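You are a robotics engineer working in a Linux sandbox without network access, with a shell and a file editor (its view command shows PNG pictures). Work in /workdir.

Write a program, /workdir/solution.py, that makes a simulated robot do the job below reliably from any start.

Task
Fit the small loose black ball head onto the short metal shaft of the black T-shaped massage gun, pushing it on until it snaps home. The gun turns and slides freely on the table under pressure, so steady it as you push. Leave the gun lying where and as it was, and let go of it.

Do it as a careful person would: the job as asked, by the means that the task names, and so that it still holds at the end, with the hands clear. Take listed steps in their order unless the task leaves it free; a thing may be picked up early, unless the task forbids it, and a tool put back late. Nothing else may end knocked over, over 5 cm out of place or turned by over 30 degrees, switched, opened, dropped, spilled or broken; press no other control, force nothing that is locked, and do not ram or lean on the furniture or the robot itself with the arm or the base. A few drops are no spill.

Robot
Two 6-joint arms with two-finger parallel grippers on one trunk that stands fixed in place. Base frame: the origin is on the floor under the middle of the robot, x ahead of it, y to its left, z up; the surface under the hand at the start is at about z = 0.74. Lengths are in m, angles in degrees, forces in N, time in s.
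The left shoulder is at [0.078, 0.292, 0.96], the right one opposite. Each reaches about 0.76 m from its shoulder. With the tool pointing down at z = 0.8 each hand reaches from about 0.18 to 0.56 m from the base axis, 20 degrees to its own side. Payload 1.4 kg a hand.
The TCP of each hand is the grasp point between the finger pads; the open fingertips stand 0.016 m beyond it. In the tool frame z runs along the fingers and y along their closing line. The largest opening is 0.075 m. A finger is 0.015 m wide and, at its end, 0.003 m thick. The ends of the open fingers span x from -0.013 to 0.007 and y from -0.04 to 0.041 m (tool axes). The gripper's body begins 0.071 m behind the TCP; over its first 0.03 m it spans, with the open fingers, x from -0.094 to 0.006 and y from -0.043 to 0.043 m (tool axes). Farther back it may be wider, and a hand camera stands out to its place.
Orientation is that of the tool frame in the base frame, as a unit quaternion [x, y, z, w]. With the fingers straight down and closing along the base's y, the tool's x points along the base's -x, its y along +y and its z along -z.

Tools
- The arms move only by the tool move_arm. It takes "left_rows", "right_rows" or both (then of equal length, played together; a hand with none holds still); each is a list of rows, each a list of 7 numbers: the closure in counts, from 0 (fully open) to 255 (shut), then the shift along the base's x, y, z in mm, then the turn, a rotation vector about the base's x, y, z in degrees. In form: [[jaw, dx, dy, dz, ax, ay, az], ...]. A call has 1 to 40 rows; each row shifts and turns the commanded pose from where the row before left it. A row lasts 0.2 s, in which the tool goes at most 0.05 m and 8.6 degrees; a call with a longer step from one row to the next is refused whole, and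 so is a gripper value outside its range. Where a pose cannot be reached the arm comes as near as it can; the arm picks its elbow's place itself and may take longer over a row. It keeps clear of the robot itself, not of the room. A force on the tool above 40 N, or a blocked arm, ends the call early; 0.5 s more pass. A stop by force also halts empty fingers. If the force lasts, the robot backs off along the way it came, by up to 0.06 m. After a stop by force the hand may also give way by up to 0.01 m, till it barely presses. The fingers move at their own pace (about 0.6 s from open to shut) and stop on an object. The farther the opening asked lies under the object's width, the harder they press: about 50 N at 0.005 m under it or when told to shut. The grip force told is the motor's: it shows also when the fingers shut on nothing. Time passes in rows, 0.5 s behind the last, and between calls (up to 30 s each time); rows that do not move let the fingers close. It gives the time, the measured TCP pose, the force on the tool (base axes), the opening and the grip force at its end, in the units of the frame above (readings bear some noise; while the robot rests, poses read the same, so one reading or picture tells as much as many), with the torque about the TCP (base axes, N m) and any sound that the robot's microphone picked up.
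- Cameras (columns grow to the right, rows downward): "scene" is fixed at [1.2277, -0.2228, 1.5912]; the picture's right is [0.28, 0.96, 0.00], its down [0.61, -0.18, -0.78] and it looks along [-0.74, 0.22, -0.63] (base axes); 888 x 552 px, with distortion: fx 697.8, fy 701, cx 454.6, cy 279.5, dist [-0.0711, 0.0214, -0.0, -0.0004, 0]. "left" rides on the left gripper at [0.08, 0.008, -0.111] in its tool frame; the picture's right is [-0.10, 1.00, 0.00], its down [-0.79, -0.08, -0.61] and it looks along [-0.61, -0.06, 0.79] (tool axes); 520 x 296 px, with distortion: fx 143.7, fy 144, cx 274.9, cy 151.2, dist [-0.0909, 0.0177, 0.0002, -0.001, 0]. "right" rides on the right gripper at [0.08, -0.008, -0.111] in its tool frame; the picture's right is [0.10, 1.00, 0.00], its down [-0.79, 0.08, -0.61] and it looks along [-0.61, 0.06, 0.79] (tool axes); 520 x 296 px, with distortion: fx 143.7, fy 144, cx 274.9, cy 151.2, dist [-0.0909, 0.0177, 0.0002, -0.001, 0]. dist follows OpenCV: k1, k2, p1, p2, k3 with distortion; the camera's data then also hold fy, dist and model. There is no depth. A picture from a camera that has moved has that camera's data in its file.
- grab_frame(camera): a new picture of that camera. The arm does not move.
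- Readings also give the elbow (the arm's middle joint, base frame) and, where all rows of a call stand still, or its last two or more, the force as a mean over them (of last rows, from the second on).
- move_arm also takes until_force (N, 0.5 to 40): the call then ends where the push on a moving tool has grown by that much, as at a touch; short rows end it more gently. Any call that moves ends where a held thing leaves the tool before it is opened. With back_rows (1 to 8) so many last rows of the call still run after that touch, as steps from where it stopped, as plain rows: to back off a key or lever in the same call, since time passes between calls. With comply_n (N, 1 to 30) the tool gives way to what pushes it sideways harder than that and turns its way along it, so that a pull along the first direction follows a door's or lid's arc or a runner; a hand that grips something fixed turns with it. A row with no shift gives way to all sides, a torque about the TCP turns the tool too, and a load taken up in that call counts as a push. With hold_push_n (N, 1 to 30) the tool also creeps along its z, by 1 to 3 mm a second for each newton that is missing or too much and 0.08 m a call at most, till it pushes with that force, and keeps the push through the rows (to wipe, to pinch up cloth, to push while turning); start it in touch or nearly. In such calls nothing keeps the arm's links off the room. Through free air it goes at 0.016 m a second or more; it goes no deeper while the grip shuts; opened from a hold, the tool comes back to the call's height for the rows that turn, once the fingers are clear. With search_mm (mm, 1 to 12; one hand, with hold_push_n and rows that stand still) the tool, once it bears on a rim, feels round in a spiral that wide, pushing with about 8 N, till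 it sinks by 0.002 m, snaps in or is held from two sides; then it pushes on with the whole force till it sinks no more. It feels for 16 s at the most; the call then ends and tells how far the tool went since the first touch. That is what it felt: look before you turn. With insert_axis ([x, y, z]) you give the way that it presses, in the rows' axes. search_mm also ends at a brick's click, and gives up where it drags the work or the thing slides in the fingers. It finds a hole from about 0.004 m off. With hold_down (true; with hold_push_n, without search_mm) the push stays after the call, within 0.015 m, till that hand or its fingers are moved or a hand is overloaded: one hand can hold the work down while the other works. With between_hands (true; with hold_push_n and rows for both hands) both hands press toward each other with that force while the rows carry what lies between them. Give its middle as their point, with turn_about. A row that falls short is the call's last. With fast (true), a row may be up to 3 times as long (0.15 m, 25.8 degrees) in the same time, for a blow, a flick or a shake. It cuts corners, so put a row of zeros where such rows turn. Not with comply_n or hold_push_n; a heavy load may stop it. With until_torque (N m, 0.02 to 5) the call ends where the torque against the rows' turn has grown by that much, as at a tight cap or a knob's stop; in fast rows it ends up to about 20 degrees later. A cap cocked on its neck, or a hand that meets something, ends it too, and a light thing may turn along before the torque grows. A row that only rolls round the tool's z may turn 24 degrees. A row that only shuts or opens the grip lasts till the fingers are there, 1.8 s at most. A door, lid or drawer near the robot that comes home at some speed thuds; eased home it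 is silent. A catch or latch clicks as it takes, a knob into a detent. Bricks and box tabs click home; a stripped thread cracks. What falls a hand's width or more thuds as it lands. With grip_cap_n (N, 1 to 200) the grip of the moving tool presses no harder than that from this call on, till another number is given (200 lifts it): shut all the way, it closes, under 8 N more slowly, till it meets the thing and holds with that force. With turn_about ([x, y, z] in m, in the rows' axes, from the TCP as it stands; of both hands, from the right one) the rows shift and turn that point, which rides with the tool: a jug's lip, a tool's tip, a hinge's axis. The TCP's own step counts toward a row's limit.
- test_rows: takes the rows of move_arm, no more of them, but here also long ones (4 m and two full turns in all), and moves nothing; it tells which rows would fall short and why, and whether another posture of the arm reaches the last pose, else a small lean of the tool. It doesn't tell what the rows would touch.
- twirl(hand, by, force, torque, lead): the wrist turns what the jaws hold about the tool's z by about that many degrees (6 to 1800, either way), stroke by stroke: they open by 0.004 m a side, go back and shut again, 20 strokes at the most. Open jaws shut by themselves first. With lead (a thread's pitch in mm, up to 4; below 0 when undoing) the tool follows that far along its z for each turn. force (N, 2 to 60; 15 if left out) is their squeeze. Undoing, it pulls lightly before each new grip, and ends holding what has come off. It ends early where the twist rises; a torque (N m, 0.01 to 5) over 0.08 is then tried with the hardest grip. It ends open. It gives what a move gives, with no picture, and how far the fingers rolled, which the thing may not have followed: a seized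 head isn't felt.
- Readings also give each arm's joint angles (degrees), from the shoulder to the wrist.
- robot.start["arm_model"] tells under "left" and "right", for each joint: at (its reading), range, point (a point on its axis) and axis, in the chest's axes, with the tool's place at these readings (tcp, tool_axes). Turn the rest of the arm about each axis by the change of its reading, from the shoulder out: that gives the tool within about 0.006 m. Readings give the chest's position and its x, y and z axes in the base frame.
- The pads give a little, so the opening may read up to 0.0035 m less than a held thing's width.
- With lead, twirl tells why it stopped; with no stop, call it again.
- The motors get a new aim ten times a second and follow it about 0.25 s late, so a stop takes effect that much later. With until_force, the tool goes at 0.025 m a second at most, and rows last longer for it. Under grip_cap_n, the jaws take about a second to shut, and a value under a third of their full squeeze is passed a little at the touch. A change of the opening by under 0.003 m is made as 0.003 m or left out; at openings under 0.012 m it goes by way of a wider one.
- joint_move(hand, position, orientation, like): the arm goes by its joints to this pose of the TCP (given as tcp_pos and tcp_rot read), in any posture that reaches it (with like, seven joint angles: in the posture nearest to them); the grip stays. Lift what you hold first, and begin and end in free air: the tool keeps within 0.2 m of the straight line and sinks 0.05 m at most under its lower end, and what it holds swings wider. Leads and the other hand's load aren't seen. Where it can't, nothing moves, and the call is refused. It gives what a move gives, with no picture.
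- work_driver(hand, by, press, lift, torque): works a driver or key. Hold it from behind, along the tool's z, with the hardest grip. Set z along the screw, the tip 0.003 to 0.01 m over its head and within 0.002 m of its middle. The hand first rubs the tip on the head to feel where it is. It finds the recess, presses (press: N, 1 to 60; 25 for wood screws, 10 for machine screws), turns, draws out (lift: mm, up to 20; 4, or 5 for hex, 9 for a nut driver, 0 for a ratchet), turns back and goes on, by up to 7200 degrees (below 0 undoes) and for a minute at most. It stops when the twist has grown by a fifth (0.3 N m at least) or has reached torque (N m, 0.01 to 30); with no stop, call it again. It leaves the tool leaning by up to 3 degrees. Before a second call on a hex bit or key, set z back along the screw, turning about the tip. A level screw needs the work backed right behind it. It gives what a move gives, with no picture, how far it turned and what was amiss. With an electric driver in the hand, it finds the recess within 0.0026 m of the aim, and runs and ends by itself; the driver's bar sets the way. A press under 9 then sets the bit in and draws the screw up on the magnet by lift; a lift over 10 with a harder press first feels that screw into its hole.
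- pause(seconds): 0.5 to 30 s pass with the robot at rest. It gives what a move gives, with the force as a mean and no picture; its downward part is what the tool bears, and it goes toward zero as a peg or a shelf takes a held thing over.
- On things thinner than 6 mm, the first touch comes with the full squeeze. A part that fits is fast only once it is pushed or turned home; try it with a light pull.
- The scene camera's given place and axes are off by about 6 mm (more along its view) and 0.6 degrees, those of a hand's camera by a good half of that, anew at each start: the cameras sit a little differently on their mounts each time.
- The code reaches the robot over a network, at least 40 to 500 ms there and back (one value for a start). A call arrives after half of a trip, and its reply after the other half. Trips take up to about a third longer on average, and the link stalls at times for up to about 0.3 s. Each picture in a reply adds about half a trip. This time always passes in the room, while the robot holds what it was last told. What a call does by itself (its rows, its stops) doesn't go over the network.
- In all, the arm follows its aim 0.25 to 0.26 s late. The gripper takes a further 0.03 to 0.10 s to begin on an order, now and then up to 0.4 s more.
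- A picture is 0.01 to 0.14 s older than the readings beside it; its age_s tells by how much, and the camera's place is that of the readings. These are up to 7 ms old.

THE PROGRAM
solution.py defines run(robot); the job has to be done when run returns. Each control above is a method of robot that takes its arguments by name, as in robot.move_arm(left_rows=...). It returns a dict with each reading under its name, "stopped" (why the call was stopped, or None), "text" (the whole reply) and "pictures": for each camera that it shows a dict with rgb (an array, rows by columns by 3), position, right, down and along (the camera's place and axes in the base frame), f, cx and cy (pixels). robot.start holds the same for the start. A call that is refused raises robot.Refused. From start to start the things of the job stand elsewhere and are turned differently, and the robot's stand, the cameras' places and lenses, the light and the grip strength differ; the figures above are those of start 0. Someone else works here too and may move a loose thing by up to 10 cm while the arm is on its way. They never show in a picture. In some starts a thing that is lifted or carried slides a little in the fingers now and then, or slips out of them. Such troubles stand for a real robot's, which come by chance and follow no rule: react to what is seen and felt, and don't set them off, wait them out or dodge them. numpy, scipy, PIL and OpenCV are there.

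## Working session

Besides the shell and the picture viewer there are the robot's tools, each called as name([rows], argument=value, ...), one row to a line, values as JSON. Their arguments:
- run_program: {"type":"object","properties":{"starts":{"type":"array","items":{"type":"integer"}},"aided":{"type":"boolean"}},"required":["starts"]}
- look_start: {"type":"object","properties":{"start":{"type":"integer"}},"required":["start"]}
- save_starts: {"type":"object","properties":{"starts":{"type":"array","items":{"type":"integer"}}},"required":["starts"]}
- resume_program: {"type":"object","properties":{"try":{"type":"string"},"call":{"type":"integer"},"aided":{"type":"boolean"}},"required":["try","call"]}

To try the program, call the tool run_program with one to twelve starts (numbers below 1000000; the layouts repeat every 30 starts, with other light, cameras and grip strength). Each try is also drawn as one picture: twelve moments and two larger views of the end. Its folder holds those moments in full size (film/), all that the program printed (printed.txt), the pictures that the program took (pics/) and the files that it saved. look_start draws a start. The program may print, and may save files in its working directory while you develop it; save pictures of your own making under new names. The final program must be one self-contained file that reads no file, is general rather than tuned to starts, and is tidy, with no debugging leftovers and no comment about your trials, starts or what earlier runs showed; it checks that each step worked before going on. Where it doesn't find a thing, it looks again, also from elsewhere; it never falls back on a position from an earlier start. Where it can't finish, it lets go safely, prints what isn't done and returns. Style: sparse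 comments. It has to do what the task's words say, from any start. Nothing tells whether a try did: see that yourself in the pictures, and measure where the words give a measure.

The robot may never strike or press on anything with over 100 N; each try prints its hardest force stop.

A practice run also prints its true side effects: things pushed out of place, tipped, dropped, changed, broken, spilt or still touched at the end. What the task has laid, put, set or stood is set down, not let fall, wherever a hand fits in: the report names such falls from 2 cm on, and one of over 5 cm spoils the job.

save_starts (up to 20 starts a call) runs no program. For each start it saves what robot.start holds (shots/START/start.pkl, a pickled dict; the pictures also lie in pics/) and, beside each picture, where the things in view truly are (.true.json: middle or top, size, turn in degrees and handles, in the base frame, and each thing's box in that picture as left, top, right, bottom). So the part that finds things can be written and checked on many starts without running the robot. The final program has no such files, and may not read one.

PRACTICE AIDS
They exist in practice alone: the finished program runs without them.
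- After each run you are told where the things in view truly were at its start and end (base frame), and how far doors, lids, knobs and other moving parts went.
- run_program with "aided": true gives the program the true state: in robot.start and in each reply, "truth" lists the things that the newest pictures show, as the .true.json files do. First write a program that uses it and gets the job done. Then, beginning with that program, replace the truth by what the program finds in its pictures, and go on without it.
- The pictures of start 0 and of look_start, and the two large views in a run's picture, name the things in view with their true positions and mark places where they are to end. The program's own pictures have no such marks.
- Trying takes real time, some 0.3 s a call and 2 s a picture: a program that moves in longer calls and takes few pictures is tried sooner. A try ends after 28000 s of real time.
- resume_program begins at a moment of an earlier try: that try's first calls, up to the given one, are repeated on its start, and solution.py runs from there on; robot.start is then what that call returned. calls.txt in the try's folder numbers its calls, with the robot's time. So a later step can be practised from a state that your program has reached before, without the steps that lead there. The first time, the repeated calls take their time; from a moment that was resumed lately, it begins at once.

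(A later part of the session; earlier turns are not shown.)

```bash
cd /workdir; cat dev/p1.py
```

```text
"""Fit the loose ball head onto the shaft of the massage gun.

One hand steadies the gun where it lies while the other picks the ball up, keeps it the same way up
and pushes it on. Lengths are in m, forces in N and angles in rad.
"""
from contextlib import suppress
from itertools import product

import cv2
import numpy as np
from scipy.ndimage import binary_opening, distance_transform_edt, map_coordinates, median_filter
from scipy.spatial.distance import cdist
from scipy.spatial.transform import Rotation

HANDS = ("left", "right")
OTHER = {"left": "right", "right": "left"}
UP = np.array([0.0, 0.0, 1.0])
DEG = np.pi / 180
TABLE = 0.74
WORK_SPOT = np.array([0.43, 0.05])  # well within the reach of both hands

# Gun frame: origin in the middle of the barrel's front face, x along the shaft, z up.
# A cylinder is (one end, other end, radius).
BARREL = (np.array([-0.105, 0, 0]), np.zeros(3), 0.021)
HANDLE = (np.array([-0.06, 0, 0]), np.array([-0.06, -0.115, 0]), 0.018)
SHAFT = (np.zeros(3), np.array([0.013, 0, 0]), 0.004)
GUN_MIDDLE = np.array([-0.056, -0.035, 0])
SEAT = np.array([0.028, 0, 0.0005])
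BALL_RADIUS = 0.015
BALL_TOPPLED = 28 * DEG  # a nudge tips the upright ball about this far, and its looks don't tell


class Trouble(Exception):
    """A step did not work."""


def unit(v):
    return v / np.linalg.norm(v, axis=-1, keepdims=True)


def dot(a, b):
    return (a * b).sum(-1)


def size(v):
    return np.linalg.norm(v, axis=-1)


def rot(vector):
    return cv2.Rodrigues(np.asarray(vector, float))[0]


def rotvec(matrix):
    return Rotation.from_matrix(matrix).as_rotvec()


def turn(angle):
    return Rotation.from_rotvec(np.multiply.outer(angle, UP)).as_matrix()


def grid(*axes):
    return np.stack(np.meshgrid(*axes, indexing="ij"), -1).reshape(-1, len(axes)).astype(float)


# ---------------------------------------------------------------- arms

# Joints: swing, shoulder, elbow, wrist pitch, wrist yaw, roll.
ARM_BASE = {"left": np.array([0.06, 0.3, 0.96]), "right": np.array([0.06, -0.3, 0.96])}
SHOULDER_OFFSET, UPPER_ARM, FOREARM, WRIST_LINK = 0.02, 0.264, 0.2523, 0.074
FOREARM_KINK = 13.76 * DEG
WRIST_IN_TOOL = np.array([-0.044, 0, -0.1663])
JOINT_MIN = np.array([-140, -88, 18, -88, -78, -118]) * DEG
JOINT_MAX = np.array([140, 118, 149, 88, 78, 118]) * DEG
STIFFNESS = np.array([80.0, 80, 80, 10, 10, 10])
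HAND_WEIGHT_AT = np.array([-0.044, 0, -0.12])
WRIST_GIVE = np.array([0, 0, 0, 9.5, 9.5, 0]) * DEG  # for each metre of the weight's lever
BEAM_CORNER = np.array([0.16, 0.87])

# Tool frame; a finger's y counts outward from its pad.
FINGER_SPHERES = np.array([
    [-0.003, 0.002, 0.009, 0.007], [-0.004, 0.004, -0.004, 0.010], [-0.008, 0.009, -0.022, 0.014],
    [-0.010, 0.012, -0.040, 0.016], [-0.036, 0.010, -0.040, 0.014], [-0.012, 0.016, -0.062, 0.018],
    [-0.045, 0.016, -0.062, 0.018], [-0.078, 0.016, -0.062, 0.018]])
PALM_SPHERES = np.array([
    [-0.02, 0.022, -0.084, 0.026], [-0.02, -0.022, -0.084, 0.026], [-0.07, 0.022, -0.084, 0.026],
    [-0.07, -0.022, -0.084, 0.026], [-0.044, 0, -0.12, 0.034], [-0.044, 0, -0.166, 0.04],
    [0.01, 0, -0.114, 0.013], [0.04, 0, -0.116, 0.013], [0.062, 0, -0.118, 0.016], [0.087, 0, -0.12, 0.024]])
FINGER_CORNERS = np.array([
    [0.006, 0, 0.016], [0.006, 0.003, 0.016], [-0.005, 0, 0.016], [-0.005, 0.003, 0.016],
    [0.006, 0, -0.07], [0.006, 0.036, -0.06], [-0.075, 0, -0.065], [-0.075, 0.02, -0.065]])
FINGER_INNER_EDGE = np.array([[-0.001, 0, 0.0156], [-0.0056, 0, 0.0136], [-0.0085, 0, 0.0107], [-0.018, 0, -0.0006]])
FINGER_OUTER_EDGE = np.array([[0.005, 0.0044, 0.0075], [0.005, 0.0077, -0.0079], [0.005, 0.0155, -0.0267]])
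FINGER_PARTS = 2 * len(FINGER_SPHERES)


def inverse(hand, position, axes, stretched=np.nan):
    """Joint angles for tool poses; where one is out of reach, the elbow's is `stretched`."""
    wrist = position + axes @ WRIST_IN_TOOL - ARM_BASE[hand]
    swing = np.arctan2(wrist[..., 1], wrist[..., 0])
    ahead = np.stack([np.cos(swing), np.sin(swing), 0 * swing], -1)
    across = np.cross(UP, ahead)
    x, z = axes[..., 0], axes[..., 2]
    slope = np.arctan2(z[..., 2], dot(z, ahead))
    slope = np.where(slope > np.pi / 2, slope - 2 * np.pi, slope)
    x0 = np.cross(across, np.cos(slope)[..., None] * ahead + np.sin(slope)[..., None] * UP)
    out = dot(wrist, ahead) - SHOULDER_OFFSET - WRIST_LINK * np.cos(slope)
    high = wrist[..., 2] - WRIST_LINK * np.sin(slope)
    cosine = (out ** 2 + high ** 2 - UPPER_ARM ** 2 - FOREARM ** 2) / (2 * UPPER_ARM * FOREARM)
    bend = np.where(cosine <= 1, np.arccos(np.clip(cosine, -1, 1)), stretched)
    rise = np.arctan2(high, out) + np.arctan2(FOREARM * np.sin(bend), UPPER_ARM + FOREARM * np.cos(bend))
    return np.stack([swing, np.pi / 2 - rise, bend, rise - bend - FOREARM_KINK - slope,
                     np.arcsin(np.clip(dot(z, across), -1, 1)), np.arctan2(dot(x, np.cross(z, x0)), dot(x, x0))], -1)


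def chain(hand, joints):
    """Tool position and axes, and a point on each joint's axis with its direction."""
    swing, shoulder, bend, pitch, yaw, roll = np.moveaxis(joints[..., None], -2, 0)
    ahead = np.cos(swing) * [1, 0, 0] + np.sin(swing) * [0, 1, 0]
    across = np.cross(UP, ahead)
    points = [ARM_BASE[hand] + 0 * ahead, ARM_BASE[hand] + SHOULDER_OFFSET * ahead]
    slope = np.pi / 2
    for length, angle in ((UPPER_ARM, shoulder), (FOREARM, bend), (WRIST_LINK, pitch + FOREARM_KINK)):
        slope = slope - angle
        link = np.cos(slope) * ahead + np.sin(slope) * UP
        points.append(points[-1] + length * link)
    z = np.cos(yaw) * link + np.sin(yaw) * across
    x0 = np.cross(across, link)
    x = np.cos(roll) * x0 + np.sin(roll) * np.cross(z, x0)
    axes = np.stack([x, np.cross(z, x), z], -1)
    directions = np.stack([UP + 0 * z, across, across, across, -x0, z], -2)
    return points[-1] - axes @ WRIST_IN_TOOL, axes, np.stack(points + points[-1:], -2), directions


def forward(hand, joints):
    return chain(hand, joints)[:2]


def jacobian(hand, joints):
    """The tool's shift and turn for a turn of each joint."""
    position, _, points, directions = chain(hand, joints)
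    return np.c_[np.cross(directions, position - points), directions].T


def droop(hand, joints):
    """How far the hand's weight bends the wrist's joints beyond their readings."""
    position, axes, points, directions = chain(hand, joints)
    return WRIST_GIVE * np.cross(position + axes @ HAND_WEIGHT_AT - points, directions)[:, 2]


def joint_margin(joints):
    return np.nan_to_num(np.minimum(joints - JOINT_MIN, JOINT_MAX - joints).min(-1), nan=-1.0)


def finger(points, side, gap):
    return (points[:, :3] + [0, gap / 2, 0]) * [1, side, 1]


def arm_spheres(hand, joints, gap):
    """Centres and radii of spheres that cover an arm, the fingers first."""
    position, axes, points, directions = chain(hand, joints)
    local = np.vstack([finger(FINGER_SPHERES, 1, gap), finger(FINGER_SPHERES, -1, gap), PALM_SPHERES[:, :3]])
    shoulder, elbow, pitch, wrist = (points[..., i, :] for i in (1, 2, 3, 4))
    motor = directions[..., 4, :]
    links = [wrist + 0.065 * motor, pitch, (pitch + wrist) / 2 + 0.03 * motor]
    links += [elbow + (pitch - elbow) * k + 0.02 * UP for k in (0, 0.25, 0.5, 0.75)]
    links += [shoulder + (elbow - shoulder) * k for k in (0.3, 0.55, 0.8)]
    centres = np.concatenate([position[..., None, :] + local @ np.swapaxes(axes, -1, -2), np.stack(links, -2)], -2)
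    return centres, np.r_[np.tile(FINGER_SPHERES[:, 3], 2), PALM_SPHERES[:, 3], 0.042, 0.048, 0.04, [0.052] * 7]


# ---------------------------------------------------------------- outlines

def cylinder_distance(points, cylinder):
    a, b, radius = cylinder
    length, axis = size(b - a), unit(b - a)
    along = (points - a) @ axis
    beside = size(points - a - along[..., None] * axis) - radius
    beyond = abs(along - length / 2) - length / 2
    return np.minimum(np.maximum(beside, beyond), 0) + np.hypot(np.maximum(beside, 0), np.maximum(beyond, 0))


def gun_distance(points, gun):
    local = (points - gun[0]) @ gun[1]
    return np.minimum(cylinder_distance(local, BARREL), cylinder_distance(local, HANDLE))


def sight_meets(eye, points, cylinder):
    a, b, radius = cylinder
    length, axis = size(b - a), unit(b - a)
    ray, origin = points - eye, eye - a
    flat_ray, flat_origin = ray - np.outer(ray @ axis, axis), origin - (origin @ axis) * axis
    square, half = dot(flat_ray, flat_ray), flat_ray @ flat_origin
    root = np.sqrt(np.maximum(half ** 2 - square * (flat_origin @ flat_origin - radius ** 2), 0))
    ends = np.sort(np.outer([-origin @ axis, length - origin @ axis], 1 / (ray @ axis + 1e-12)), 0)
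    return np.maximum((-half - root) / square, ends[0]) < np.minimum((-half + root) / square, ends[1])


def circle(axis, count):
    u = unit(np.cross(axis, [0.3, 0.5, 0.8]))
    angle = np.arange(count) * 2 * np.pi / count
    return np.outer(np.cos(angle), u) + np.outer(np.sin(angle), np.cross(axis, u))


def gun_outline(eye):
    """Points of the gun's silhouette as seen from eye, and their outward normals."""
    points, normals = [], []
    for a, b, radius in (BARREL, HANDLE):
        axis = unit(b - a)
        toward = eye - a - ((eye - a) @ axis) * axis
        sine = min(radius / size(toward), 1)
        for side in (1, -1):
            normal = sine * unit(toward) + side * np.sqrt(1 - sine ** 2) * np.cross(axis, unit(toward))
            points.append(a + np.outer(np.linspace(0.03, 0.97, 32), b - a) + radius * normal)
            normals.append(np.tile(normal, (32, 1)))
        ring = circle(axis, 44)
        for end in (a, b):
            points.append(end + radius * ring)
            normal = unit(np.cross(np.cross(axis, ring), points[-1] - eye))
            normals.append(normal * np.sign(dot(normal, points[-1] - (a + b) / 2))[:, None])
    points, normals = np.vstack(points), np.vstack(normals)
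    hidden = np.any([sight_meets(eye, points + step * normals, part) for step in (0.0002, 0.003)
                     for part in (BARREL, HANDLE, SHAFT[:2] + (0.005,))], 0)
    return points[~hidden], normals[~hidden]


def ball_outline(eye):
    sine = BALL_RADIUS / size(eye)
    normals = sine * unit(eye) + np.sqrt(1 - sine ** 2) * circle(unit(eye), 48)
    return BALL_RADIUS * normals, normals


def finger_outline(eye, gap):
    points, normals = [], []
    for side in (1, -1):
        for edge, outward in ((FINGER_INNER_EDGE, -side), (FINGER_OUTER_EDGE, side)):
            corners = finger(edge, side, gap)
            for a, b in zip(corners, corners[1:]):
                count = int(size(b - a) / 0.002)
                points.append(a + np.outer((np.arange(count) + 0.5) / count, b - a))
                normal = unit(np.cross(b - a, points[-1] - eye))
                normals.append(normal * np.sign(normal[:, 1:2]) * outward)
    return np.vstack(points), np.vstack(normals)


BLOB = np.vstack([np.sin(a) * UP + np.cos(a) * circle(UP, 12) for a in np.linspace(-1.4, 1.4, 7)])


# ---------------------------------------------------------------- seeing

def disc(radius):
    return cv2.getStructuringElement(cv2.MORPH_ELLIPSE, (2 * radius + 1, 2 * radius + 1))


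class View:
    """A picture with its lens."""

    def __init__(self, picture):
        self.rgb = np.asarray(picture["rgb"])
        self.grey = self.rgb.astype(np.float32).mean(2) + 8
        self.tone = np.log(cv2.GaussianBlur(self.grey, (0, 0), 0.7))
        self.position = np.array(picture["position"], float)
        self.axes = Rotation.from_matrix(np.array([picture[k] for k in ("right", "down", "along")]).T).as_matrix()
        self.focal = np.array([picture["f"], picture.get("fy", picture["f"])])
        self.centre = np.array([picture["cx"], picture["cy"]])
        self.distortion = np.array(picture.get("dist", np.zeros(5)), float)

    def project(self, points, eye, axes):
        local = (points - eye) @ axes
        depth = np.maximum(local[..., 2], 0.004)
        x, y = local[..., 0] / depth, local[..., 1] / depth
        k1, k2, p1, p2, k3 = self.distortion
        r2 = np.minimum(x * x + y * y, 8)
        radial = 1 + r2 * (k1 + r2 * (k2 + r2 * k3))
        return np.stack([x * radial + 2 * p1 * x * y + p2 * (r2 + 2 * x * x),
                         y * radial + 2 * p2 * x * y + p1 * (r2 + 2 * y * y)], -1) * self.focal + self.centre

    def sample(self, image, pixels):
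        index = np.clip(np.rint(pixels), 0, np.array(image.shape[::-1]) - 1).astype(int)
        return image[index[..., 1], index[..., 0]]

    def edges(self, pixels, normals, reach):
        """How far along each normal a dark thing gives way to the bright table, whether it clearly does, and a weight.

        The weight is low for edges that are softer than the others, as the borders of shadows are.
        """
        steps = np.arange(-reach.max() - 2.5, reach.max() + 2.6, 0.25)
        line = pixels[:, None] + normals[:, None] * steps[:, None]
        profile = map_coordinates(self.grey, [line[..., 1], line[..., 0]], order=1, mode="nearest")
        slope = (profile[:, 14:-6] - profile[:, 6:-14]) / np.sqrt(profile[:, 14:-6])
        peak = (slope * (abs(steps[10:-10]) <= reach[:, None])).argmax(1)
        window = np.take_along_axis(profile, peak[:, None] + np.arange(21), 1)
        dark, bright = window[:, :3].mean(1), window[:, -3:].mean(1)
        share = np.clip((window - dark[:, None]) / np.maximum(bright - dark, 1)[:, None], -0.2, 1.2)
        offset = steps[peak + 10] + 0.25 * (10.5 - share.sum(1))
        steepness = share[:, 15] - share[:, 5]
        clear = (bright > 1.5 * dark) & (steepness > 0.55) & (abs(offset) < reach)
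        crispness = median_filter(steepness, 5) / np.percentile(np.r_[steepness[clear], 0.55], 70)
        return offset, clear, np.clip((crispness - 0.7) / 0.2, 0.1, 1) ** 2


GUN, BALL = slice(0, 6), slice(6, 9)
POSE_ERROR = {"scene": slice(9, 15), "left": slice(15, 21), "right": slice(21, 27)}
MOUNT_ERROR = {"left": slice(27, 30), "right": slice(30, 33)}
EDGE_BIAS = {"scene": 33, "left": 34, "right": 35}
JOINT_ERROR = {"left": slice(36, 42), "right": slice(42, 48)}
JOINT_SPREAD = np.array([0.8, 0.35, 0.35, 2, 2, 2]) * DEG
HAND_SPREAD = np.r_[[0.003] * 3, [1 * DEG] * 3]  # beyond what the joints' fixed errors explain
LOOSE = {"gun": (GUN, np.array([0.05, 0.05, 0.0004, 0.005, 0.003, 0.4])),
         "ball": (BALL, np.array([0.05, 0.05, 0.0002]))}
SURE = {"gun": 0.6, "ball": 0.8}  # the share of its outline that must fit for a thing to be taken as found
NEARBY = grid(*[np.arange(-0.015, 0.0151, 0.003)] * 2, np.arange(-0.012, 0.0121, 0.004))


def on_table(thing, state):
    """A loose thing's part of the state, with the thing lying on the table."""
    if thing == "gun":
        return [*state[:2], TABLE + 0.0203, 0.02, 0, state[5]]
    return [*state[BALL][:2], TABLE + BALL_RADIUS]


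class Tracker:
    """Kalman filter over the gun, the ball and the errors of arms and cameras, fed by outline edges.

    The gun is its middle with roll, pitch and yaw. The ball is in the frame of its bearer (a hand or the gun), if any.
< truncated lines 325-439 >
...lf.settle_gun(0.004)

    def touch_table(self, hand):
        """Take in that the table bears a hand up; False if the fingertips are too high for that."""
        tips = np.vstack([finger(FINGER_INNER_EDGE, side, self.gap[hand]) for side in (1, -1)])

        def height(state):
            return self.placed(hand, tips, state)[:, 2].min(keepdims=True) - TABLE
        if height(self.state) > 0.012:
            return False
        self.loosen(POSE_ERROR[hand], 0.6 * HAND_SPREAD)
        slope = derivative(height, self.state)
        gain = self.cov @ slope.T / (slope @ self.cov @ slope.T + 0.001 ** 2)
        self.state, self.cov = self.state - gain @ height(self.state), self.cov - gain @ slope @ self.cov
        return True

    def eye(self, camera, view, state):
        if camera == "scene":
            error = state[POSE_ERROR[camera]]
            return view.position + error[:3], rot(error[3:]) @ view.axes
        position, axes = self.frame(camera, state)
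        return position + axes @ (self.mount[camera][0] + state[MOUNT_ERROR[camera]]), axes @ self.mount[camera][1]

    def outline(self, thing, eye, state):
        origin, axes = self.frame(thing, state)
        eye = (eye - origin) @ axes
        if thing in HANDS:
            return finger_outline(eye, self.gap[thing])
        return gun_outline(eye) if thing == "gun" else ball_outline(eye)

    def placed(self, thing, points, state):
        origin, axes = self.frame(thing, state)
        return origin + points @ axes.T

    def cover(self, camera, view, state):
        """The pixels that each known thing and each arm takes up."""
        bodies = {"ball": [self.placed("ball", BALL_RADIUS * BLOB, state)], "gun": [
            self.placed("gun", np.vstack([end + r * circle(unit(b - a), 24) for end in (a, (a + b) / 2, b)]), state)
            for a, b, r in (BARREL, HANDLE, SHAFT)]}
        eye, axes = self.eye(camera, view, state)
        for hand in HANDS:
            centres, radii = arm_spheres(hand, self.joints(hand), self.gap[hand])
            centres = self.placed(hand, (centres - self.read[hand][0]) @ self.read[hand][1], state)
            bodies[hand] = [self.placed(hand, finger(FINGER_CORNERS, side, self.gap[hand]), state) for side in (1, -1)]
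            bodies[hand] += [centre + radius * BLOB for centre, radius in list(zip(centres, radii))[FINGER_PARTS:]
                             if (centre - eye) @ axes[:, 2] > 0.6 * radius]
        masks = {thing: np.zeros(view.grey.shape, np.uint8) for thing in bodies}
        for thing, clouds in bodies.items():
            for cloud in clouds:
                cloud = cloud[(cloud - eye) @ axes[:, 2] > 0.004]
                if len(cloud):
                    pixels = np.rint(view.project(cloud, eye, axes)).astype(np.int32)
                    cv2.fillConvexPoly(masks[thing], cv2.convexHull(pixels), 1)
        return masks

    @staticmethod
    def open_to_view(masks, but=None):
        free = ~np.any([mask for thing, mask in masks.items() if thing != but], 0)
        free[:3] = free[-3:] = free[:, :3] = free[:, -3:] = False
        return free

    def match(self, camera, view, thing, state, free, shifts, depth):
        """For each shift of a thing, how well its dark-on-bright outline fits (1 at best) and how much of it shows."""
        eye, axes = self.eye(camera, view, state)
        points, normals = self.outline(thing, eye, state)
        skip = 1
        if thing in LOOSE:
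            skip, depth = 3, np.clip(3.2 * size(self.frame(thing, state)[0] - eye) / view.focal[0], depth, 0.009)
        rims = [self.placed(thing, (points + k * normals)[::skip], state) for k in (-depth, depth)]
        inner, outer = (view.project(rim + shifts[:, None], eye, axes) for rim in rims)
        shown = view.sample(free, inner) & view.sample(free, outer)
        contrast = np.clip((view.sample(view.tone, outer) - view.sample(view.tone, inner)) / 0.3 - 1, -1, 1)
        return (contrast * shown).sum(1) / np.maximum(shown.sum(1), 1), shown.mean(1)

    def search(self, camera, view, thing, state, free, shifts, turns, depth, least):
        """The state with a thing shifted and turned to where at least a share `least` of it fits best, and that fit."""
        best, found = 0, (None, 0)
        frame = self.frame(self.bearer, state)[1] if thing == "ball" and self.bearer else np.eye(3)
        for angle in turns if thing == "gun" else [0]:
            trial = state.copy()
            trial[5] += angle
            fit, shown = self.match(camera, view, thing, trial, free, shifts, depth)
            fair = (fit > (0.3 if thing in self.gripped else 0.55)) & (shown > least)
            score = np.where(fair, fit * np.sqrt(shown), 0)
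            score -= 0.08 * size(shifts) / size(shifts).max() + 0.02 * abs(angle) / max(turns)
            if score.max() > best:
                best, found = score.max(), (trial, fit[score.argmax()])
                trial[LOOSE[thing][0]][:3] += shifts[score.argmax()] @ frame
        return found

    def find(self, camera, view, thing, state, free):
        """The state with a thing put about where the picture shows it, or None."""
        near = NEARBY, np.array([0, -4, 4]) * DEG, 0.004, 0.12
        known, part = thing in self.known, LOOSE[thing][0]
        found, fit = self.search(camera, view, thing, state, free, *near) if known else (None, 0)
        if fit > 0.85 or thing in self.gripped:
            return found
        lying = state.copy()
        lying[part] = on_table(thing, state)
        step, span, swing = (0.008 if thing == "gun" else 0.004), (0.14 if known else 0.3), (40 if known else 180)
        shifts = grid(np.arange(-span, span, step), 1.2 * np.arange(-span, span, step), [0])
        turns = np.arange(-swing, swing + 1, 10) * DEG
        rough, better = self.search(camera, view, thing, lying, free, shifts, turns, step + 0.001, 0.45)
        if better < max(fit + 0.1, 0.6):
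            return found
        refined, _ = self.search(camera, view, thing, rough, free, *near)
        return rough if refined is None else refined

    def calibrate(self, hand, picture):
        """Find how a hand's camera sits from the open fingers in its picture."""
        view, state = View(picture), self.state.copy()
        shifts = grid(*[np.arange(-0.009, 0.0091, 0.001)] * 3)
        free = self.open_to_view(self.cover(hand, view, state), hand)
        fit, _ = self.match(hand, view, hand, state, free, shifts @ self.frame(hand)[1].T, 0.002)
        state[MOUNT_ERROR[hand]] -= shifts[(fit - 10 * size(shifts)).argmax()]
        self.state, self.cov = self.fit(hand, view, [hand], state, 3)[:2]

    def fit(self, camera, view, things, state, reach):
        """Refine a state against the edges.

        Also gives its covariance, its clash with the belief, and the shares of each outline that fit and that show.
        """
        prior = np.linalg.inv(self.cov)
        for stage, reach in enumerate(np.geomspace(reach, 1.5, 5 + int(reach / 7))):
            if stage in (0, 2, 4):
                masks = self.cover(camera, view, state)
                free = {thing: self.open_to_view(masks, thing) for thing in things}
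            eye = self.eye(camera, view, state)
            outlines = {thing: self.outline(thing, eye[0], state) for thing in things}

            def pixels(state, out=0.0):
                points = [self.placed(thing, rim + out * outward, state) for thing, (rim, outward) in outlines.items()]
                return view.project(np.vstack(points), *self.eye(camera, view, state))
            at = pixels(state)
            millimetre = pixels(state, 0.001) - at + 1e-9
            normals, blur = unit(millimetre), np.hypot(0.45, 0.2 * size(millimetre))
            at = at + state[EDGE_BIAS[camera]] * normals
            owner = np.concatenate([[thing] * len(outlines[thing][0]) for thing in things])
            offset, clear, crisp = view.edges(at, normals, np.where(owner == "gun", reach, min(reach, 6)))
            shown = np.zeros(len(at), bool)
            for thing in things:
                shown |= (owner == thing) & np.all([view.sample(free[thing], at + k * normals) for k in (-2, 1, 4)], 0)
            slope = derivative(lambda state: dot(pixels(state), normals) + state[EDGE_BIAS[camera]], state)
            step = np.zeros(len(state))
            for scale in np.geomspace(reach, max(reach / 4, 0.4), 4):
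                outlying = (offset - slope @ step) / (2 * blur * scale)
                weight = (clear & shown) * crisp / (blur * (1 + outlying ** 2)) ** 2
                information = prior + slope.T @ (slope * weight[:, None])
                step = np.linalg.solve(information, slope.T @ (weight * offset) - prior @ (state - self.state))
            state = state + step
        good = clear & shown & (abs(offset - slope @ step) < 1.8 * blur)
        found = {thing: (good[owner == thing].mean(), shown[owner == thing].mean()) for thing in things}
        return state, np.linalg.inv(information), (state - self.state) @ prior @ (state - self.state), found

    def see(self, camera, picture):
        """Take in a picture; tells for the gun and the ball whether each is "seen", "missing" or "hidden"."""
        view = View(picture)
        if camera in HANDS:
            axes = view.axes @ self.mount[camera][1].T
            self.moved_to(camera, view.position - axes @ self.mount[camera][0], axes)
        self.loosen(GUN, [0.0001] * 3 + [0.001] * 3)
        self.loosen(BALL, [0.0006, 0.0001, 0.0006] if camera == self.carrier else [0.0001] * 3)
        guess, things, report = self.state.copy(), [], {}
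        for thing in LOOSE:
            free = self.open_to_view(self.cover(camera, view, guess), thing)
            fit, shown = self.match(camera, view, thing, guess, free, np.zeros((1, 3)), 0.004)
            report[thing] = "missing" if shown[0] > 0.3 and fit[0] < 0 else "hidden"
            found = self.find(camera, view, thing, guess, free)
            if found is not None:
                guess = found
                things.append(thing)
        fingers = [camera] if camera in HANDS and self.gap[camera] > 0.07 else []
        belief = self.state, self.cov
        anew, doubt = [thing for thing in things if thing not in self.known], False
        while things:
            self.state, self.cov = belief[0].copy(), belief[1].copy()
            if doubt:
                self.unsettle(4)
            for thing in anew:
                self.reset(LOOSE[thing][0], on_table(thing, guess), LOOSE[thing][1])
            fits = [self.fit(camera, view, things + fingers, guess, 6)]
            if "gun" in things and fits[0][3]["gun"][0] < 0.85 * fits[0][3]["gun"][1]:
                fits.append(self.fit(camera, view, things + fingers, guess, 18))
            merits = [sum(good for good, _ in found.values()) - 0.003 * clash for _, _, clash, found in fits]
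            state, cov, clash, found = fits[np.argmax(merits)]
            movable = [thing for thing in things if thing not in self.gripped and thing not in anew]
            poor = [thing for thing in things
                    if found[thing][0] < max(0.08, (SURE[thing] if thing in anew else 0.45) * found[thing][1])]
            glimpsed = [thing for thing in things if found[thing][0] < 0.25 and clash > 10]
            gone = [thing for thing in movable if thing in poor and report[thing] == "missing"]
            if gone or (clash > 35 and movable and not glimpsed):
                anew.append(max(gone or movable, key=lambda thing: size((guess - belief[0])[LOOSE[thing][0]][:2])))
            elif glimpsed or poor:
                dropped = (glimpsed + poor)[0]
                things.remove(dropped)
                guess[LOOSE[dropped][0]] = belief[0][LOOSE[dropped][0]]
                anew = [thing for thing in things if thing not in self.known]
            elif clash > 20 and not doubt:
                guess, doubt = state, True
            else:
                belief = state, cov
                break
        self.state, self.cov = belief
        for thing in self.known.intersection(anew):  # it was moved, and may not have come to rest yet
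            self.loosen(LOOSE[thing][0], 0.2 * LOOSE[thing][1])
        self.known.update(things)
        return {thing: "seen" if thing in things else report[thing] for thing in LOOSE}


def derivative(function, state):
    base = function(state)
    return np.stack([(function(state + step) - base) / 1e-6 for step in 1e-6 * np.eye(len(state))], -1)


class Clutter:
    """Whatever else may stand on the table: all space through which no picture has shown something plain and bright."""

    CORNER, CELL, SHAPE = np.array([0.1, -0.55, TABLE + 0.008]), 0.01, (75, 115, 36)

    def __init__(self, tracker):
        self.tracker = tracker
        self.cells = self.CORNER + self.CELL * grid(*map(np.arange, self.SHAPE))
        self.solid = self.cells[:, 0] > 0.32
        self.distances = None

    @staticmethod
    def plain(view, masks):
        """The wide, smooth, bright and colourless stretches of a picture."""
        calm = cv2.medianBlur(view.rgb, 7)
        grey = calm.mean(2) + 8
        plain = (grey > 0.4 * np.percentile(grey, 75)) & (np.ptp(calm, axis=2) < 0.3 * grey)
        plain &= cv2.dilate(grey, disc(2)) < 1.13 * cv2.erode(grey, disc(2))
        loose = cv2.dilate(masks["gun"] | masks["ball"], disc(5)) > 0
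        plain = (plain | loose) & ~(masks["left"] | masks["right"]).astype(bool)
        wide = cv2.morphologyEx(plain.astype(np.uint8), cv2.MORPH_OPEN, disc(len(grey) // 30))
        patches = cv2.connectedComponents(wide)[1]
        return (patches > 0) & (np.bincount(patches.ravel())[patches] > 0.025 * patches.size) & ~loose

    def carve(self, camera, picture):
        tracker, view = self.tracker, View(picture)
        eye, axes = tracker.eye(camera, view, tracker.state)
        plain = np.pad(self.plain(view, tracker.cover(camera, view, tracker.state))[1:-1, 1:-1], 1)
        ahead = (self.cells - eye) @ axes[:, 2] >= 0.05
        self.solid &= ~(ahead & view.sample(plain, view.project(self.cells, eye, axes)))
        if "gun" in tracker.known:
            self.solid &= gun_distance(self.cells, tracker.frame("gun")) > 0.03
        if "ball" in tracker.known:
            self.solid &= size(self.cells - tracker.frame("ball")[0]) > 0.045
        solid = self.solid.reshape(self.SHAPE)
        tops = np.cumsum(solid - 0.5, 2).argmax(2)
        standing = (np.arange(self.SHAPE[2]) <= tops[..., None]) & solid[..., :1]
        self.distances = self.CELL * distance_transform_edt(~binary_opening(standing, np.ones((2, 2, 1))))

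    def distance(self, points):
        index = np.rint((points - self.CORNER) / self.CELL).astype(int)
        inside = np.clip(index, 0, np.array(self.SHAPE) - 1)
        return np.hypot(self.distances[tuple(np.moveaxis(inside, -1, 0))], self.CELL * size(index - inside))
```

```bash
cd /workdir; sed -n 1,330p dev/p3.py
```

```text
# ---------------------------------------------------------------- doing

SHUT = 255
AWKWARD = 3.5  # the cost of a plan that is worth a second pick to avoid
BALL_SLACK, GUN_SLACK = np.array([0.002, 0.0007, 0.0016]), np.array([0.0025, 0.0015, 0.0025])
# Stages of lowering a hand: height over the grasp, multiple of the slack, opening.
GUN_STAGES = ((HOVER, 8, OPEN), (0.028, 2.5, OPEN), (0, 1, GUN_GAP))
BALL_STAGES = ((HOVER, 8, OPEN), (0.03, 4, OPEN), (0.01, 3, OPEN), (0.003, 1.5, 0.055), (0, 1, 0.046))
ANGLE_SLACK = 5 * DEG
# Small corrections spare the shoulder, whose friction is the greatest.
NIMBLE = np.array([1, 0, 1, 1, 1, 0.2])
# Forces up to these may be the joints' friction alone.
FRICTION = np.array([16, 16, 5.5])
# Loads on the ball, toward the gun and down: to feel whether the shaft has caught it, and to push it home.
FEELS = ((3, 0), (3, 5), (-6, 0), (0, 5))
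PUSHES = ((4, 5), (7, 11), (7, 17), (7, 22), (6, 27), (5, 32))
KEEP_DOWN = 2.5  # without this load, a ball that is only caught may come off
ASIDES = (0, 0.0025, -0.0025)  # where to aim beside the shaft, one attempt after another
# Places from which a hand can look at the table, y being to its own side.
LOOKOUTS = np.array([[0.36, 0.3, 1.03], [0.36, 0.06, 1.03], [0.34, 0.14, 0.9]])
EVERY_CAMERA = (*HANDS, "scene")


def strides(hand, joints):
    """The shifts (mm) and turns (degrees) from each posture to the next."""
    positions, axes = forward(hand, joints)
    return np.c_[1000 * np.diff(positions, axis=0), rotvec(axes[1:] @ np.swapaxes(axes[:-1], 1, 2)) / DEG]


class Arms:
    """Moves and looks, keeping the tracker up to date."""

    def __init__(self, robot):
        self.robot = robot
        self.tracker = Tracker(robot.start)
        self.aim = {hand: self.tracker.joints(hand) for hand in HANDS}
        self.jaw = {hand: 0 for hand in HANDS}
        self.holder, self.snapped = None, False
        pictures = robot.start["pictures"]
        for hand in HANDS:
            self.tracker.calibrate(hand, pictures[hand])
        for camera in ("scene", *HANDS):
            self.tracker.see(camera, pictures[camera])
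        self.planner = Planner(self.tracker)
        for camera in EVERY_CAMERA:
            self.planner.clutter.carve(camera, pictures[camera])

    @property
    def gun(self):
        return self.tracker.frame("gun")

    def listen(self, reply):
        heard = str(reply.get("heard", ""))
        if "snap" in heard or "pop" in heard:
            self.snapped = heard.rfind("snap") > heard.rfind("pop")
        return reply

    def move(self, paths, step=0.03, still=0):
        """Play paths of joint postures, one for each hand named; False if the robot cut them short."""
        corners = {hand: np.vstack([self.aim[hand], path]) for hand, path in paths.items()}
        if not all(np.isfinite(path).all() for path in corners.values()):
            return False
        rows = {hand: [] for hand in paths}
        for leg in range(len(next(iter(corners.values()))) - 1):
            tenths = np.vstack([strides(hand, np.linspace(*path[leg:leg + 2], 11)) for hand, path in corners.items()])
            count = int(10 * max(size(tenths[:, :3]).max() / 1000 / step, size(tenths[:, 3:]).max() / 7)) + 1
            for hand, path in corners.items():
                rows[hand] += strides(hand, np.linspace(*path[leg:leg + 2], count + 1)).tolist()
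        rows = {hand + "_rows": [[self.jaw[hand], *row] for row in rows[hand] + [[0] * 6] * still] for hand in paths}
        for first in range(0, len(next(iter(rows.values()))), 40):
            reply = self.listen(self.robot.move_arm(**{name: steps[first:first + 40] for name, steps in rows.items()}))
            self.tracker.follow(reply)
            short = [hand for hand in paths
                     if reply["stopped"] or any(key.startswith(hand + " hand out of reach") for key in reply)]
            if short:
                for hand in paths:
                    self.aim[hand] = self.tracker.joints(hand) if hand in short else corners[hand][-1]
                return False
        self.aim.update({hand: path[-1] for hand, path in corners.items()})
        return True

    def set_jaw(self, hand, gap):
        jaw, self.jaw[hand] = self.jaw[hand], int(SHUT * (1 - gap / OPEN))
        if jaw != self.jaw[hand]:
            self.move({hand: self.aim[hand]})

    def shift(self, hand, offset):
        position, axes = forward(hand, self.aim[hand])
        for share in (1, 0.7, 0.4):
            joints = inverse(hand, position + share * offset, axes)
            if joint_margin(joints) > 0:
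                return self.move({hand: joints}, 0.015)

    def play(self, moves):
        for hand, path in moves:
            if path is None or not self.move({hand: path[1:]}, 0.02 if hand == self.tracker.carrier else 0.035, 1):
                raise Trouble(f"the {hand} arm did not get through")

    def travel(self, hand, position, axes, above):
        """Go to a place `above` a tool pose."""
        goal, target = (inverse(hand, position + offset, axes) for offset in (above, 0))
        other = self.tracker.joints(OTHER[hand])
        if not np.isfinite([goal, target]).all():
            raise Trouble(f"a place is out of the {hand} hand's reach")
        if self.holder:
            self.play([(hand, self.planner.way(hand, self.aim[hand], goal, other)[1])])
        else:
            taken = self.planner.spheres(hand, np.array([goal, target]))
            self.play(self.planner.passage(hand, self.aim[hand], goal, taken, other))

    def step_aside(self, hand, postures, guns):
        """Move a hand clear of these postures of the other arm and these poses of the gun."""
        centres, radii = self.planner.spheres(OTHER[hand], postures)
        tips = [on(gun, GUN_TIPS)[0] for gun in guns]
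        taken = np.concatenate([centres, tips], 1), np.r_[radii, [0.04] * len(GUN_TIPS)]
        self.play(self.planner.passage(OTHER[hand], postures[0], postures[0], taken, self.tracker.joints(hand))[:-1])

    def flex(self, hand, force):
        """By how much to aim the soft joints beyond where they are for the tool to push with this force."""
        return self.tracker.levers[hand][:3].T @ force / STIFFNESS

    def correction(self, hand, offset):
        return NIMBLE * (np.linalg.pinv(self.tracker.levers[hand][:3] * NIMBLE) @ offset)

    def eased(self, hand, down):
        """The aim at which a hand presses down with just this force."""
        return self.aim[hand] + self.flex(hand, (self.tracker.force[hand][2] - down) * UP)

    def miss(self, hand, point, target, axes):
        """How far a point of the tool is from its target, and by what angle the tool is off."""
        position, now = self.tracker.frame(hand)
        return target - position - now @ point, size(rotvec(axes @ now.T))

    def within(self, hand, point, target, axes, slack):
        """`slack` holds the tolerated offsets as rows, at right angles to one another."""
        offset, angle = self.miss(hand, point, target, axes)
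        return size(slack @ offset / dot(slack, slack)) < 1 and angle < ANGLE_SLACK

    def relieve(self, hand):
        """Lift an empty hand that has come down on something."""
        excess = self.tracker.force[hand][2] - FRICTION[2]
        if excess > 0 and self.tracker.touch_table(hand):
            self.shift(hand, (0.003 + 0.001 * excess) * UP)
        elif excess > 3:
            raise Trouble(f"the {hand} hand met something")

    def steer(self, hand, point, target, axes, slack, tries=8):
        """Bring a point of the tool to a target, correcting by the readings for sag and friction."""
        for again in range(tries):
            if hand != self.tracker.carrier:
                self.relieve(hand)
            offset, angle = self.miss(hand, point, target, axes)
            stuck = again and any(-np.sign(offset) * self.tracker.force[hand] > FRICTION)
            home = self.snapped and hand == self.tracker.carrier
            if stuck or home or self.within(hand, point, target, axes, slack):
                return
            joints = self.tracker.joints(hand)
            if np.hypot(size(offset) / 0.01, angle / ANGLE_SLACK) > 1:
                step = inverse(hand, *self.tracker.as_read(hand, target - axes @ point, axes)) - joints
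            else:
                step = self.correction(hand, 0.85 * offset)
            if not self.move({hand: self.aim[hand] + step}, 0.012, 3):
                raise Trouble(f"the {hand} hand could not get where it had to be")

    def picture(self, camera):
        return self.listen(self.robot.grab_frame(camera=camera))["pictures"][camera]

    def look(self, *cameras):
        """The best that any of these cameras can tell of the gun and of the ball."""
        cameras = sorted(cameras, key=lambda camera: camera != self.tracker.carrier)
        reports = [self.tracker.see(camera, self.picture(camera)) for camera in cameras]
        telling = ("hidden", "missing", "seen").index
        return {thing: max((report[thing] for report in reports), key=telling) for thing in LOOSE}

    def go_to_lookout(self, hand, lookout):
        with suppress(Trouble):
            self.travel(hand, lookout * [1, np.sign(ARM_BASE[hand][1]), 1], turn(np.pi) @ tilted(20)[0], 0)

    def survey(self):
        """Look from both sides at what stands around the work."""
        for hand in HANDS:
            self.go_to_lookout(hand, LOOKOUTS[0])
        for camera in EVERY_CAMERA:
            picture = self.picture(camera)
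            self.tracker.see(camera, picture)
            self.planner.clutter.carve(camera, picture)

    def locate(self, thing):
        """Find a loose thing, if need be all over the table and from other places."""
        if self.look("scene")[thing] == "seen" or self.look(*HANDS)[thing] == "seen":
            return
        self.tracker.known.discard(thing)
        for lookout, hand in product(LOOKOUTS, [hand for hand in HANDS if hand != self.holder]):
            self.go_to_lookout(hand, lookout)
            if self.look("scene", hand)[thing] == "seen":
                return
        raise Trouble(f"the {thing} is nowhere to be seen")


class Job(Arms):
    def __init__(self, robot):
        super().__init__(robot)
        self.ball_rest = self.gun_rest = None
        self.ball_axes = np.eye(3)  # how the ball lies, or last lay
        self.ball_left = None  # where the fingers last let go of it
        self.tip = np.eye(3)  # the part of its tilt that is only supposed
        self.held_axes = None  # axes of the carrier at which the ball is upright
        self.fit_axes = None  # axes of the carrier at the shaft, in the gun frame
        self.misses = 0

    def places(self):
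        """Where the things that lie loose are."""
        tips = on(self.gun, GUN_TIPS)[0]
        return np.vstack([tips, self.tracker.frame("ball")[0]]) if not self.tracker.carrier else tips

    def line_up(self, hand, point, grasp, slack, height):
        """Steer an open hand to a height over its grasp; gives its camera's report, or None if a thing was moved."""
        places = self.places()
        for again in range(8):
            target, axes = grasp()
            if again or height < HOVER:
                self.steer(hand, point, target + height * UP, axes, slack[:, None] * axes.T)
            report = self.look(hand)
            if report["gun"] == "missing":
                self.look("scene")
            if size(self.places() - places).max() > 0.02:
                return None
            target, axes = grasp()
            if self.within(hand, point, target + height * UP, axes, 1.3 * slack[:, None] * axes.T):
                break
        return report

    def hover(self, hand, point, target, axes):
        self.set_jaw(hand, OPEN)
        self.travel(hand, target - axes @ point, axes, HOVER * UP)

    def close_in(self, hand, thing, point, grasp, slack, stages):
        """Lower an open hand around a loose thing, looking on the way; False if something was moved meanwhile."""
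        for height, wide, gap in stages:
            self.set_jaw(hand, gap)
            report = self.line_up(hand, point, grasp, wide * slack, height)
            if not report or report[thing] == "missing" or (report[thing] == "hidden" and height == HOVER):
                self.set_jaw(hand, OPEN)
                self.shift(hand, (HOVER - height) * UP)
                return False
        return True

    def fetch_ball(self):
        def grasp():
            return self.tracker.frame("ball")[0], plan["pick"]
        for _ in range(6):
            for thing in LOOSE:
                self.locate(thing)
            self.follow_roll()
            place = self.tracker.frame("ball")[0]
            plan = self.planner.plan((place, self.ball_axes))
            if np.isinf(plan["cost"]):
                if np.isinf(self.planner.plan((place, np.eye(3)))["cost"]):
                    self.draw_gun_near()
                else:  # settle for undoing a part of the ball's tilt
                    self.ball_axes = rot(0.35 * np.cross(self.ball_axes[:, 2], UP)) @ self.ball_axes
                continue
            hand = plan["carrier"]
            self.hover(hand, BALL_IN_TOOL, *grasp())
            if self.close_in(hand, "ball", BALL_IN_TOOL, grasp, BALL_SLACK, BALL_STAGES):
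                self.ball_rest = self.tracker.frame("ball")[0]
                self.grip_ball(hand)
                self.shift(hand, HOVER * UP)
                self.check_ball()
                self.look(hand)
                return
        raise Trouble("the ball could not be picked up")

    def draw_gun_near(self):
        """Slide a gun that lies too far out for two hands part of the way toward them."""
        way = np.r_[WORK_SPOT - self.tracker.state[:2], 0]
        if size(way) < 0.08:
            raise Trouble("no posture lets both hands work on the gun")
        place = self.gun[0] + 0.06 * unit(way), self.gun[1]
        if self.grip_gun(*self.planner.grip_to_slide(HANDS, place)):
            self.slide_gun(place, 0.02)
            self.release_gun()

    def grip_ball(self, hand):
        self.held_axes = self.ball_axes.T @ self.tracker.frame(hand)[1]
        self.set_jaw(hand, 0)
        self.tracker.take_ball(hand)
        self.check_ball()

    def loosen_ball(self, gap):
        hand = self.tracker.carrier
        self.ball_left, self.ball_axes = self.tracker.frame("ball")[0], self.tracker.frame(hand)[1] @ self.held_axes.T
        self.set_jaw(hand, gap)

    def follow_roll(self):
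        """A ball that lies a little way from where it was let go has rolled there."""
        if self.ball_left is not None:
            way, self.ball_left = np.cross(UP, self.tracker.frame("ball")[0] - self.ball_left), None
            if 0.0045 < size(way) < 0.035:
                self.ball_axes = rot(way / BALL_RADIUS) @ self.ball_axes

    def has_ball(self):
        return 0.02 < self.tracker.gap[self.tracker.carrier] < 0.033

    def check_ball(self):
        if not self.has_ball():
            raise Trouble("the ball is not in the fingers")

    def take_both(self):
        """Pick the ball up, anew if the gun comes to lie awkwardly for it, and grip the gun; gives its work pose."""
        for _ in range(6):
            if not self.tracker.carrier:
                self.fetch_ball()
            self.locate("gun")
            plan = self.planner.plan(held=self.held_axes)
            if plan["cost"] > AWKWARD:
                ball = self.planner.set_down(self.tracker.carrier, self.ball_rest, self.ball_axes, self.held_axes)
                if plan["cost"] >= self.planner.plan(ball)["cost"] + AWKWARD:
                    self.put_ball_back()
                    continue
            lay = self.grip_gun(OTHER[plan["carrier"]], *plan["hold"])
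            if lay:
                return plan["place"] or lay
        raise Trouble("the gun could not be gripped")

    def grip_gun(self, hand, position, axes):
        """Gives the pose in which the gun lay, or None if it was moved meanwhile."""
        def grasp():
```

```bash
cd /workdir; sed -n 330,800p dev/p3.py
```

```text
        def grasp():
            return on(self.gun, position + axes @ GUN_IN_TOOL, axes)
        self.hover(hand, GUN_IN_TOOL, *grasp())
        if not self.close_in(hand, "gun", GUN_IN_TOOL, grasp, GUN_SLACK, GUN_STAGES[:-1]):
            return None
        self.look("scene")
        lay = self.gun
        if not self.close_in(hand, "gun", GUN_IN_TOOL, grasp, GUN_SLACK, GUN_STAGES[-1:]):
            return None
        self.gun_rest = self.gun_rest or lay
        self.set_jaw(hand, 0)
        self.holder = hand
        self.tracker.gripped.add("gun")
        self.tracker.loosen(GUN, [0.0015, 0.0015, 0.0005, 0.005, 0.01, 0.03])
        self.check_gun()
        self.look(hand)
        return lay

    def has_gun(self):
        return 0.03 < self.tracker.gap[self.holder] < 0.047

    def check_gun(self):
        if not self.has_gun():
            raise Trouble("the gun is not in the fingers")

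    def slide_gun(self, place, slack):
        """Slide the gripped gun over the table to a pose, or as far toward it as the hand reaches."""
        hand = self.holder
        for _ in range(6):
            gun, (position, axes) = self.gun, self.tracker.frame(hand)
            if straying(gun, place) < slack:
                return
            grip = (position - gun[0]) @ gun[1], gun[1].T @ axes
            poses = [between(gun, place, share) for share in np.linspace(0, 1, 2 + int(straying(gun, place) / 0.02))]
            path = np.array([inverse(hand, *self.tracker.as_read(hand, *on(pose, *grip))) for pose in poses])
            reach = np.argmax(np.r_[joint_margin(path) < -5 * DEG, True])
            if reach < 2:
                return
            path, poses = np.clip(path[:reach], JOINT_MIN, JOINT_MAX), poses[:reach]
            self.step_aside(OTHER[hand], path, poses)
            arrived = self.move({hand: path[1:] + self.aim[hand] - path[0]}, 0.012, 1)
            self.tracker.carry_gun(hand, (position, axes))
            self.check_gun()
            self.look(hand, "scene")
            if not arrived:
                raise Trouble("the gun could not be slid")

    def bring_ball(self, offset, slack, cameras):
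        """Steer the ball to an offset from its seat until the cameras agree that it is there."""
        hand, axes = self.tracker.carrier, self.fit_axes
        for _ in range(4):
            if self.snapped:
                return
            limits = np.array(slack)[:, None] * self.gun[1].T
            self.steer(hand, self.tracker.state[BALL], *on(self.gun, SEAT + offset, axes), limits, 5)
            self.check_ball()
            self.look(*cameras)
            if self.within(hand, self.tracker.state[BALL], *on(self.gun, SEAT + offset, axes), 1.4 * limits):
                return

    def press(self, rest, along, down):
        """From the postures `rest`, press the ball toward the gun and down while the holder bears against it."""
        shaft = self.gun[1][:, 0]
        loads = {self.tracker.carrier: -along * shaft - down * UP,
                 self.holder: 0.5 * along * shaft - (0.5 * abs(along) + 0.4 * max(down, -2 * down)) * UP}
        self.move({hand: rest[hand] + self.flex(hand, load) for hand, load in loads.items()}, 0.008, 2)
        self.tracker.unsettle(1.4)
        self.check_ball()

    def withstands(self, loads):
        """Put one load after another on the ball; True if it snapped home or stayed on the shaft throughout."""
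        hand = self.tracker.carrier
        rest, stayed = {**self.aim, hand: self.eased(hand, 1.5)}, True
        for along, down in loads:
            if stayed and not self.snapped:
                self.press(rest, along, down)
                stayed = self.snapped or self.on_shaft()
        if stayed:
            self.press(rest, 0, 0 if self.snapped else KEEP_DOWN)
        else:
            self.move({**rest, hand: rest[hand] + self.correction(hand, self.gun[1] @ [0.012, 0, 0.002])}, 0.008)
        return stayed

    def on_shaft(self, slack=0.006):
        self.look(*HANDS)
        offset = self.tracker.ball_on_gun() - SEAT
        return size(offset[:2]) < slack and -0.003 < offset[2] < 0.009

    def seek_shaft(self):
        """Offer the ball to the shaft till it snaps home or is caught."""
        for aside in ASIDES:
            self.bring_ball([0.01, aside, 0.001], [0.003, 0.002, 0.0025], EVERY_CAMERA)
            for height in (-0.0015, 0.0025):
                self.bring_ball([0.0007, aside, height], [0.0018, 0.001, 0.0015], HANDS)
            if self.withstands(FEELS) and (self.snapped or self.on_shaft(0.003)):
                return
            self.check_gun()
        self.misses += 1
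        raise Trouble("the ball does not go onto the shaft")

    def suppose_toppled(self):
        """Take it that the ball had tipped unnoticed before it was picked up, after each miss toward another side."""
        lay, held = self.ball_axes @ self.tip.T, self.tip @ self.held_axes
        about = turn((self.misses - 2) * 140 * DEG) @ unit(np.cross(UP, held[:, 1]))
        self.tip = rot(about * BALL_TOPPLED * (1 if upright(lay) else 0.55))
        self.ball_axes, self.held_axes = lay @ self.tip, self.tip.T @ held

    def regrip_ball(self):
        """Let the caught ball come square on the shaft, and take it again."""
        hand = self.tracker.carrier
        axes = self.tracker.frame(hand)[1]
        self.loosen_ball(LOOSE_GAP)
        self.tracker.seat_ball(0.003)
        if self.on_shaft():
            self.line_up(hand, BALL_IN_TOOL, lambda: (self.tracker.frame("ball")[0], axes), BALL_SLACK, 0)
        if not self.on_shaft():
            self.tracker.lose_ball()
            raise Trouble("the ball fell off the shaft")
        self.ball_axes, self.tip, self.misses = np.eye(3), np.eye(3), 0
        self.grip_ball(hand)
        self.fit_axes = self.gun[1].T @ self.held_axes

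    def fit_ball(self):
        hand = self.tracker.carrier
        self.fit_axes, path = self.planner.approach(self.aim[hand], self.held_axes)
        self.play([(hand, path)])
        self.check_ball()
        self.look(*EVERY_CAMERA)
        self.bring_ball([0.02, 0, 0.022], [0.005] * 3, [hand])
        for _ in range(4):
            self.seek_shaft()
            if not self.snapped:
                self.regrip_ball()
                self.withstands(PUSHES)
            if self.snapped:
                return
        raise Trouble("the ball did not snap home")

    def release_ball(self):
        hand = self.tracker.carrier
        if self.snapped:
            self.loosen_ball(LOOSE_GAP)
            self.tracker.seat_ball(0.001)
            away, closing = self.gun[1] @ APPROACH, self.tracker.frame(hand)[1][:, 1]
            self.shift(hand, away - (away @ closing) * closing)
        else:
            self.loosen_ball(BALL_GAP)
            self.set_jaw(hand, OPEN)
            self.tracker.lose_ball()
            self.shift(hand, HOVER * UP)
        self.look(*HANDS)

    def release_gun(self):
        hand, self.holder = self.holder, None
        self.set_jaw(hand, GUN_GAP)
        self.tracker.gripped.discard("gun")
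        self.tracker.settle_gun(0.002)
        position, axes = self.tracker.read[hand]
        with suppress(Trouble):
            self.step_aside(OTHER[hand], inverse(hand, position + 0.04 * UP, axes)[None], [self.gun])
        self.shift(hand, HOVER * UP)

    def clear_hands(self):
        for hand in HANDS:
            with suppress(Trouble):
                self.step_aside(hand, self.tracker.joints(OTHER[hand])[None], [self.gun])

    def leave_gun(self):
        """Put the gun back as it lay, should it have left that pose, and let go of it."""
        for _ in range(4):
            if self.holder:
                with suppress(Trouble):
                    self.slide_gun(self.gun_rest, 0.005)
                self.release_gun()
            self.clear_hands()
            self.locate("gun")
            if straying(self.gun, self.gun_rest) < 0.015:
                return
            empty = [hand for hand in HANDS if hand != self.tracker.carrier]
            self.grip_gun(*self.planner.grip_to_slide(empty, self.gun_rest))
        raise Trouble("the gun does not lie as it did")

    def check_fit(self):
        if self.look(*EVERY_CAMERA)["ball"] == "missing" or not self.snapped:
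            self.tracker.lose_ball()
            popped, self.snapped = not self.snapped, False
            self.locate("ball")
            if popped or size(self.tracker.ball_on_gun() - SEAT) > 0.015:
                raise Trouble("the ball came off again")

    def work(self):
        """Do whatever is still left to do."""
        if not self.snapped:
            if self.holder:
                self.leave_gun()
            self.slide_gun(self.take_both(), 0.012)
            self.fit_ball()
            self.release_ball()
        self.leave_gun()
        self.check_fit()

    def back_off(self):
        """After trouble: note what has left the fingers and lift the hands that hold nothing down."""
        self.planner.care = min(2 * self.planner.care, 4)
        if self.tracker.carrier and (self.snapped or not self.has_ball()):
            self.release_ball()
        elif self.tracker.bearer == "gun" and not self.snapped:
            self.tracker.lose_ball()
        elif self.tracker.carrier and self.misses > 1:
            self.suppose_toppled()
        if self.holder and not self.has_gun():
            self.release_gun()
        for hand in HANDS:
            if hand != self.holder:
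                if hand != self.tracker.carrier:
                    self.set_jaw(hand, OPEN)
                self.shift(hand, max(TABLE + 0.08 - self.tracker.read[hand][0][2], 0) * UP)

    def put_ball_back(self):
        hand = self.tracker.carrier
        place, ball_axes = self.planner.set_down(hand, self.ball_rest, self.ball_axes, self.held_axes)
        point, axes = self.tracker.state[BALL].copy(), ball_axes @ self.held_axes
        self.travel(hand, place - axes @ point, axes, HOVER * UP)
        self.steer(hand, point, place + 0.008 * UP, axes, 0.004 * np.eye(3))
        self.look(hand)
        self.steer(hand, point, place - 0.001 * UP, axes, np.diag([0.004, 0.004, 0.001]), 4)
        self.release_ball()

    def give_up(self):
        if self.gun_rest:
            with suppress(Trouble):
                self.leave_gun()
        if self.holder:
            self.release_gun()
        if self.tracker.carrier:
            self.put_ball_back()
        self.clear_hands()


def run(robot):
    job, troubles = Job(robot), (Trouble, robot.Refused)
    job.survey()
    for _ in range(12):
        try:
            return job.work()
        except troubles as trouble:
            reason = trouble
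            with suppress(*troubles):
                job.back_off()
    with suppress(*troubles):
        job.give_up()
    print(f"Not done: {'the gun is not back in place' if job.snapped else 'the ball head is not fitted'} ({reason}).")
```

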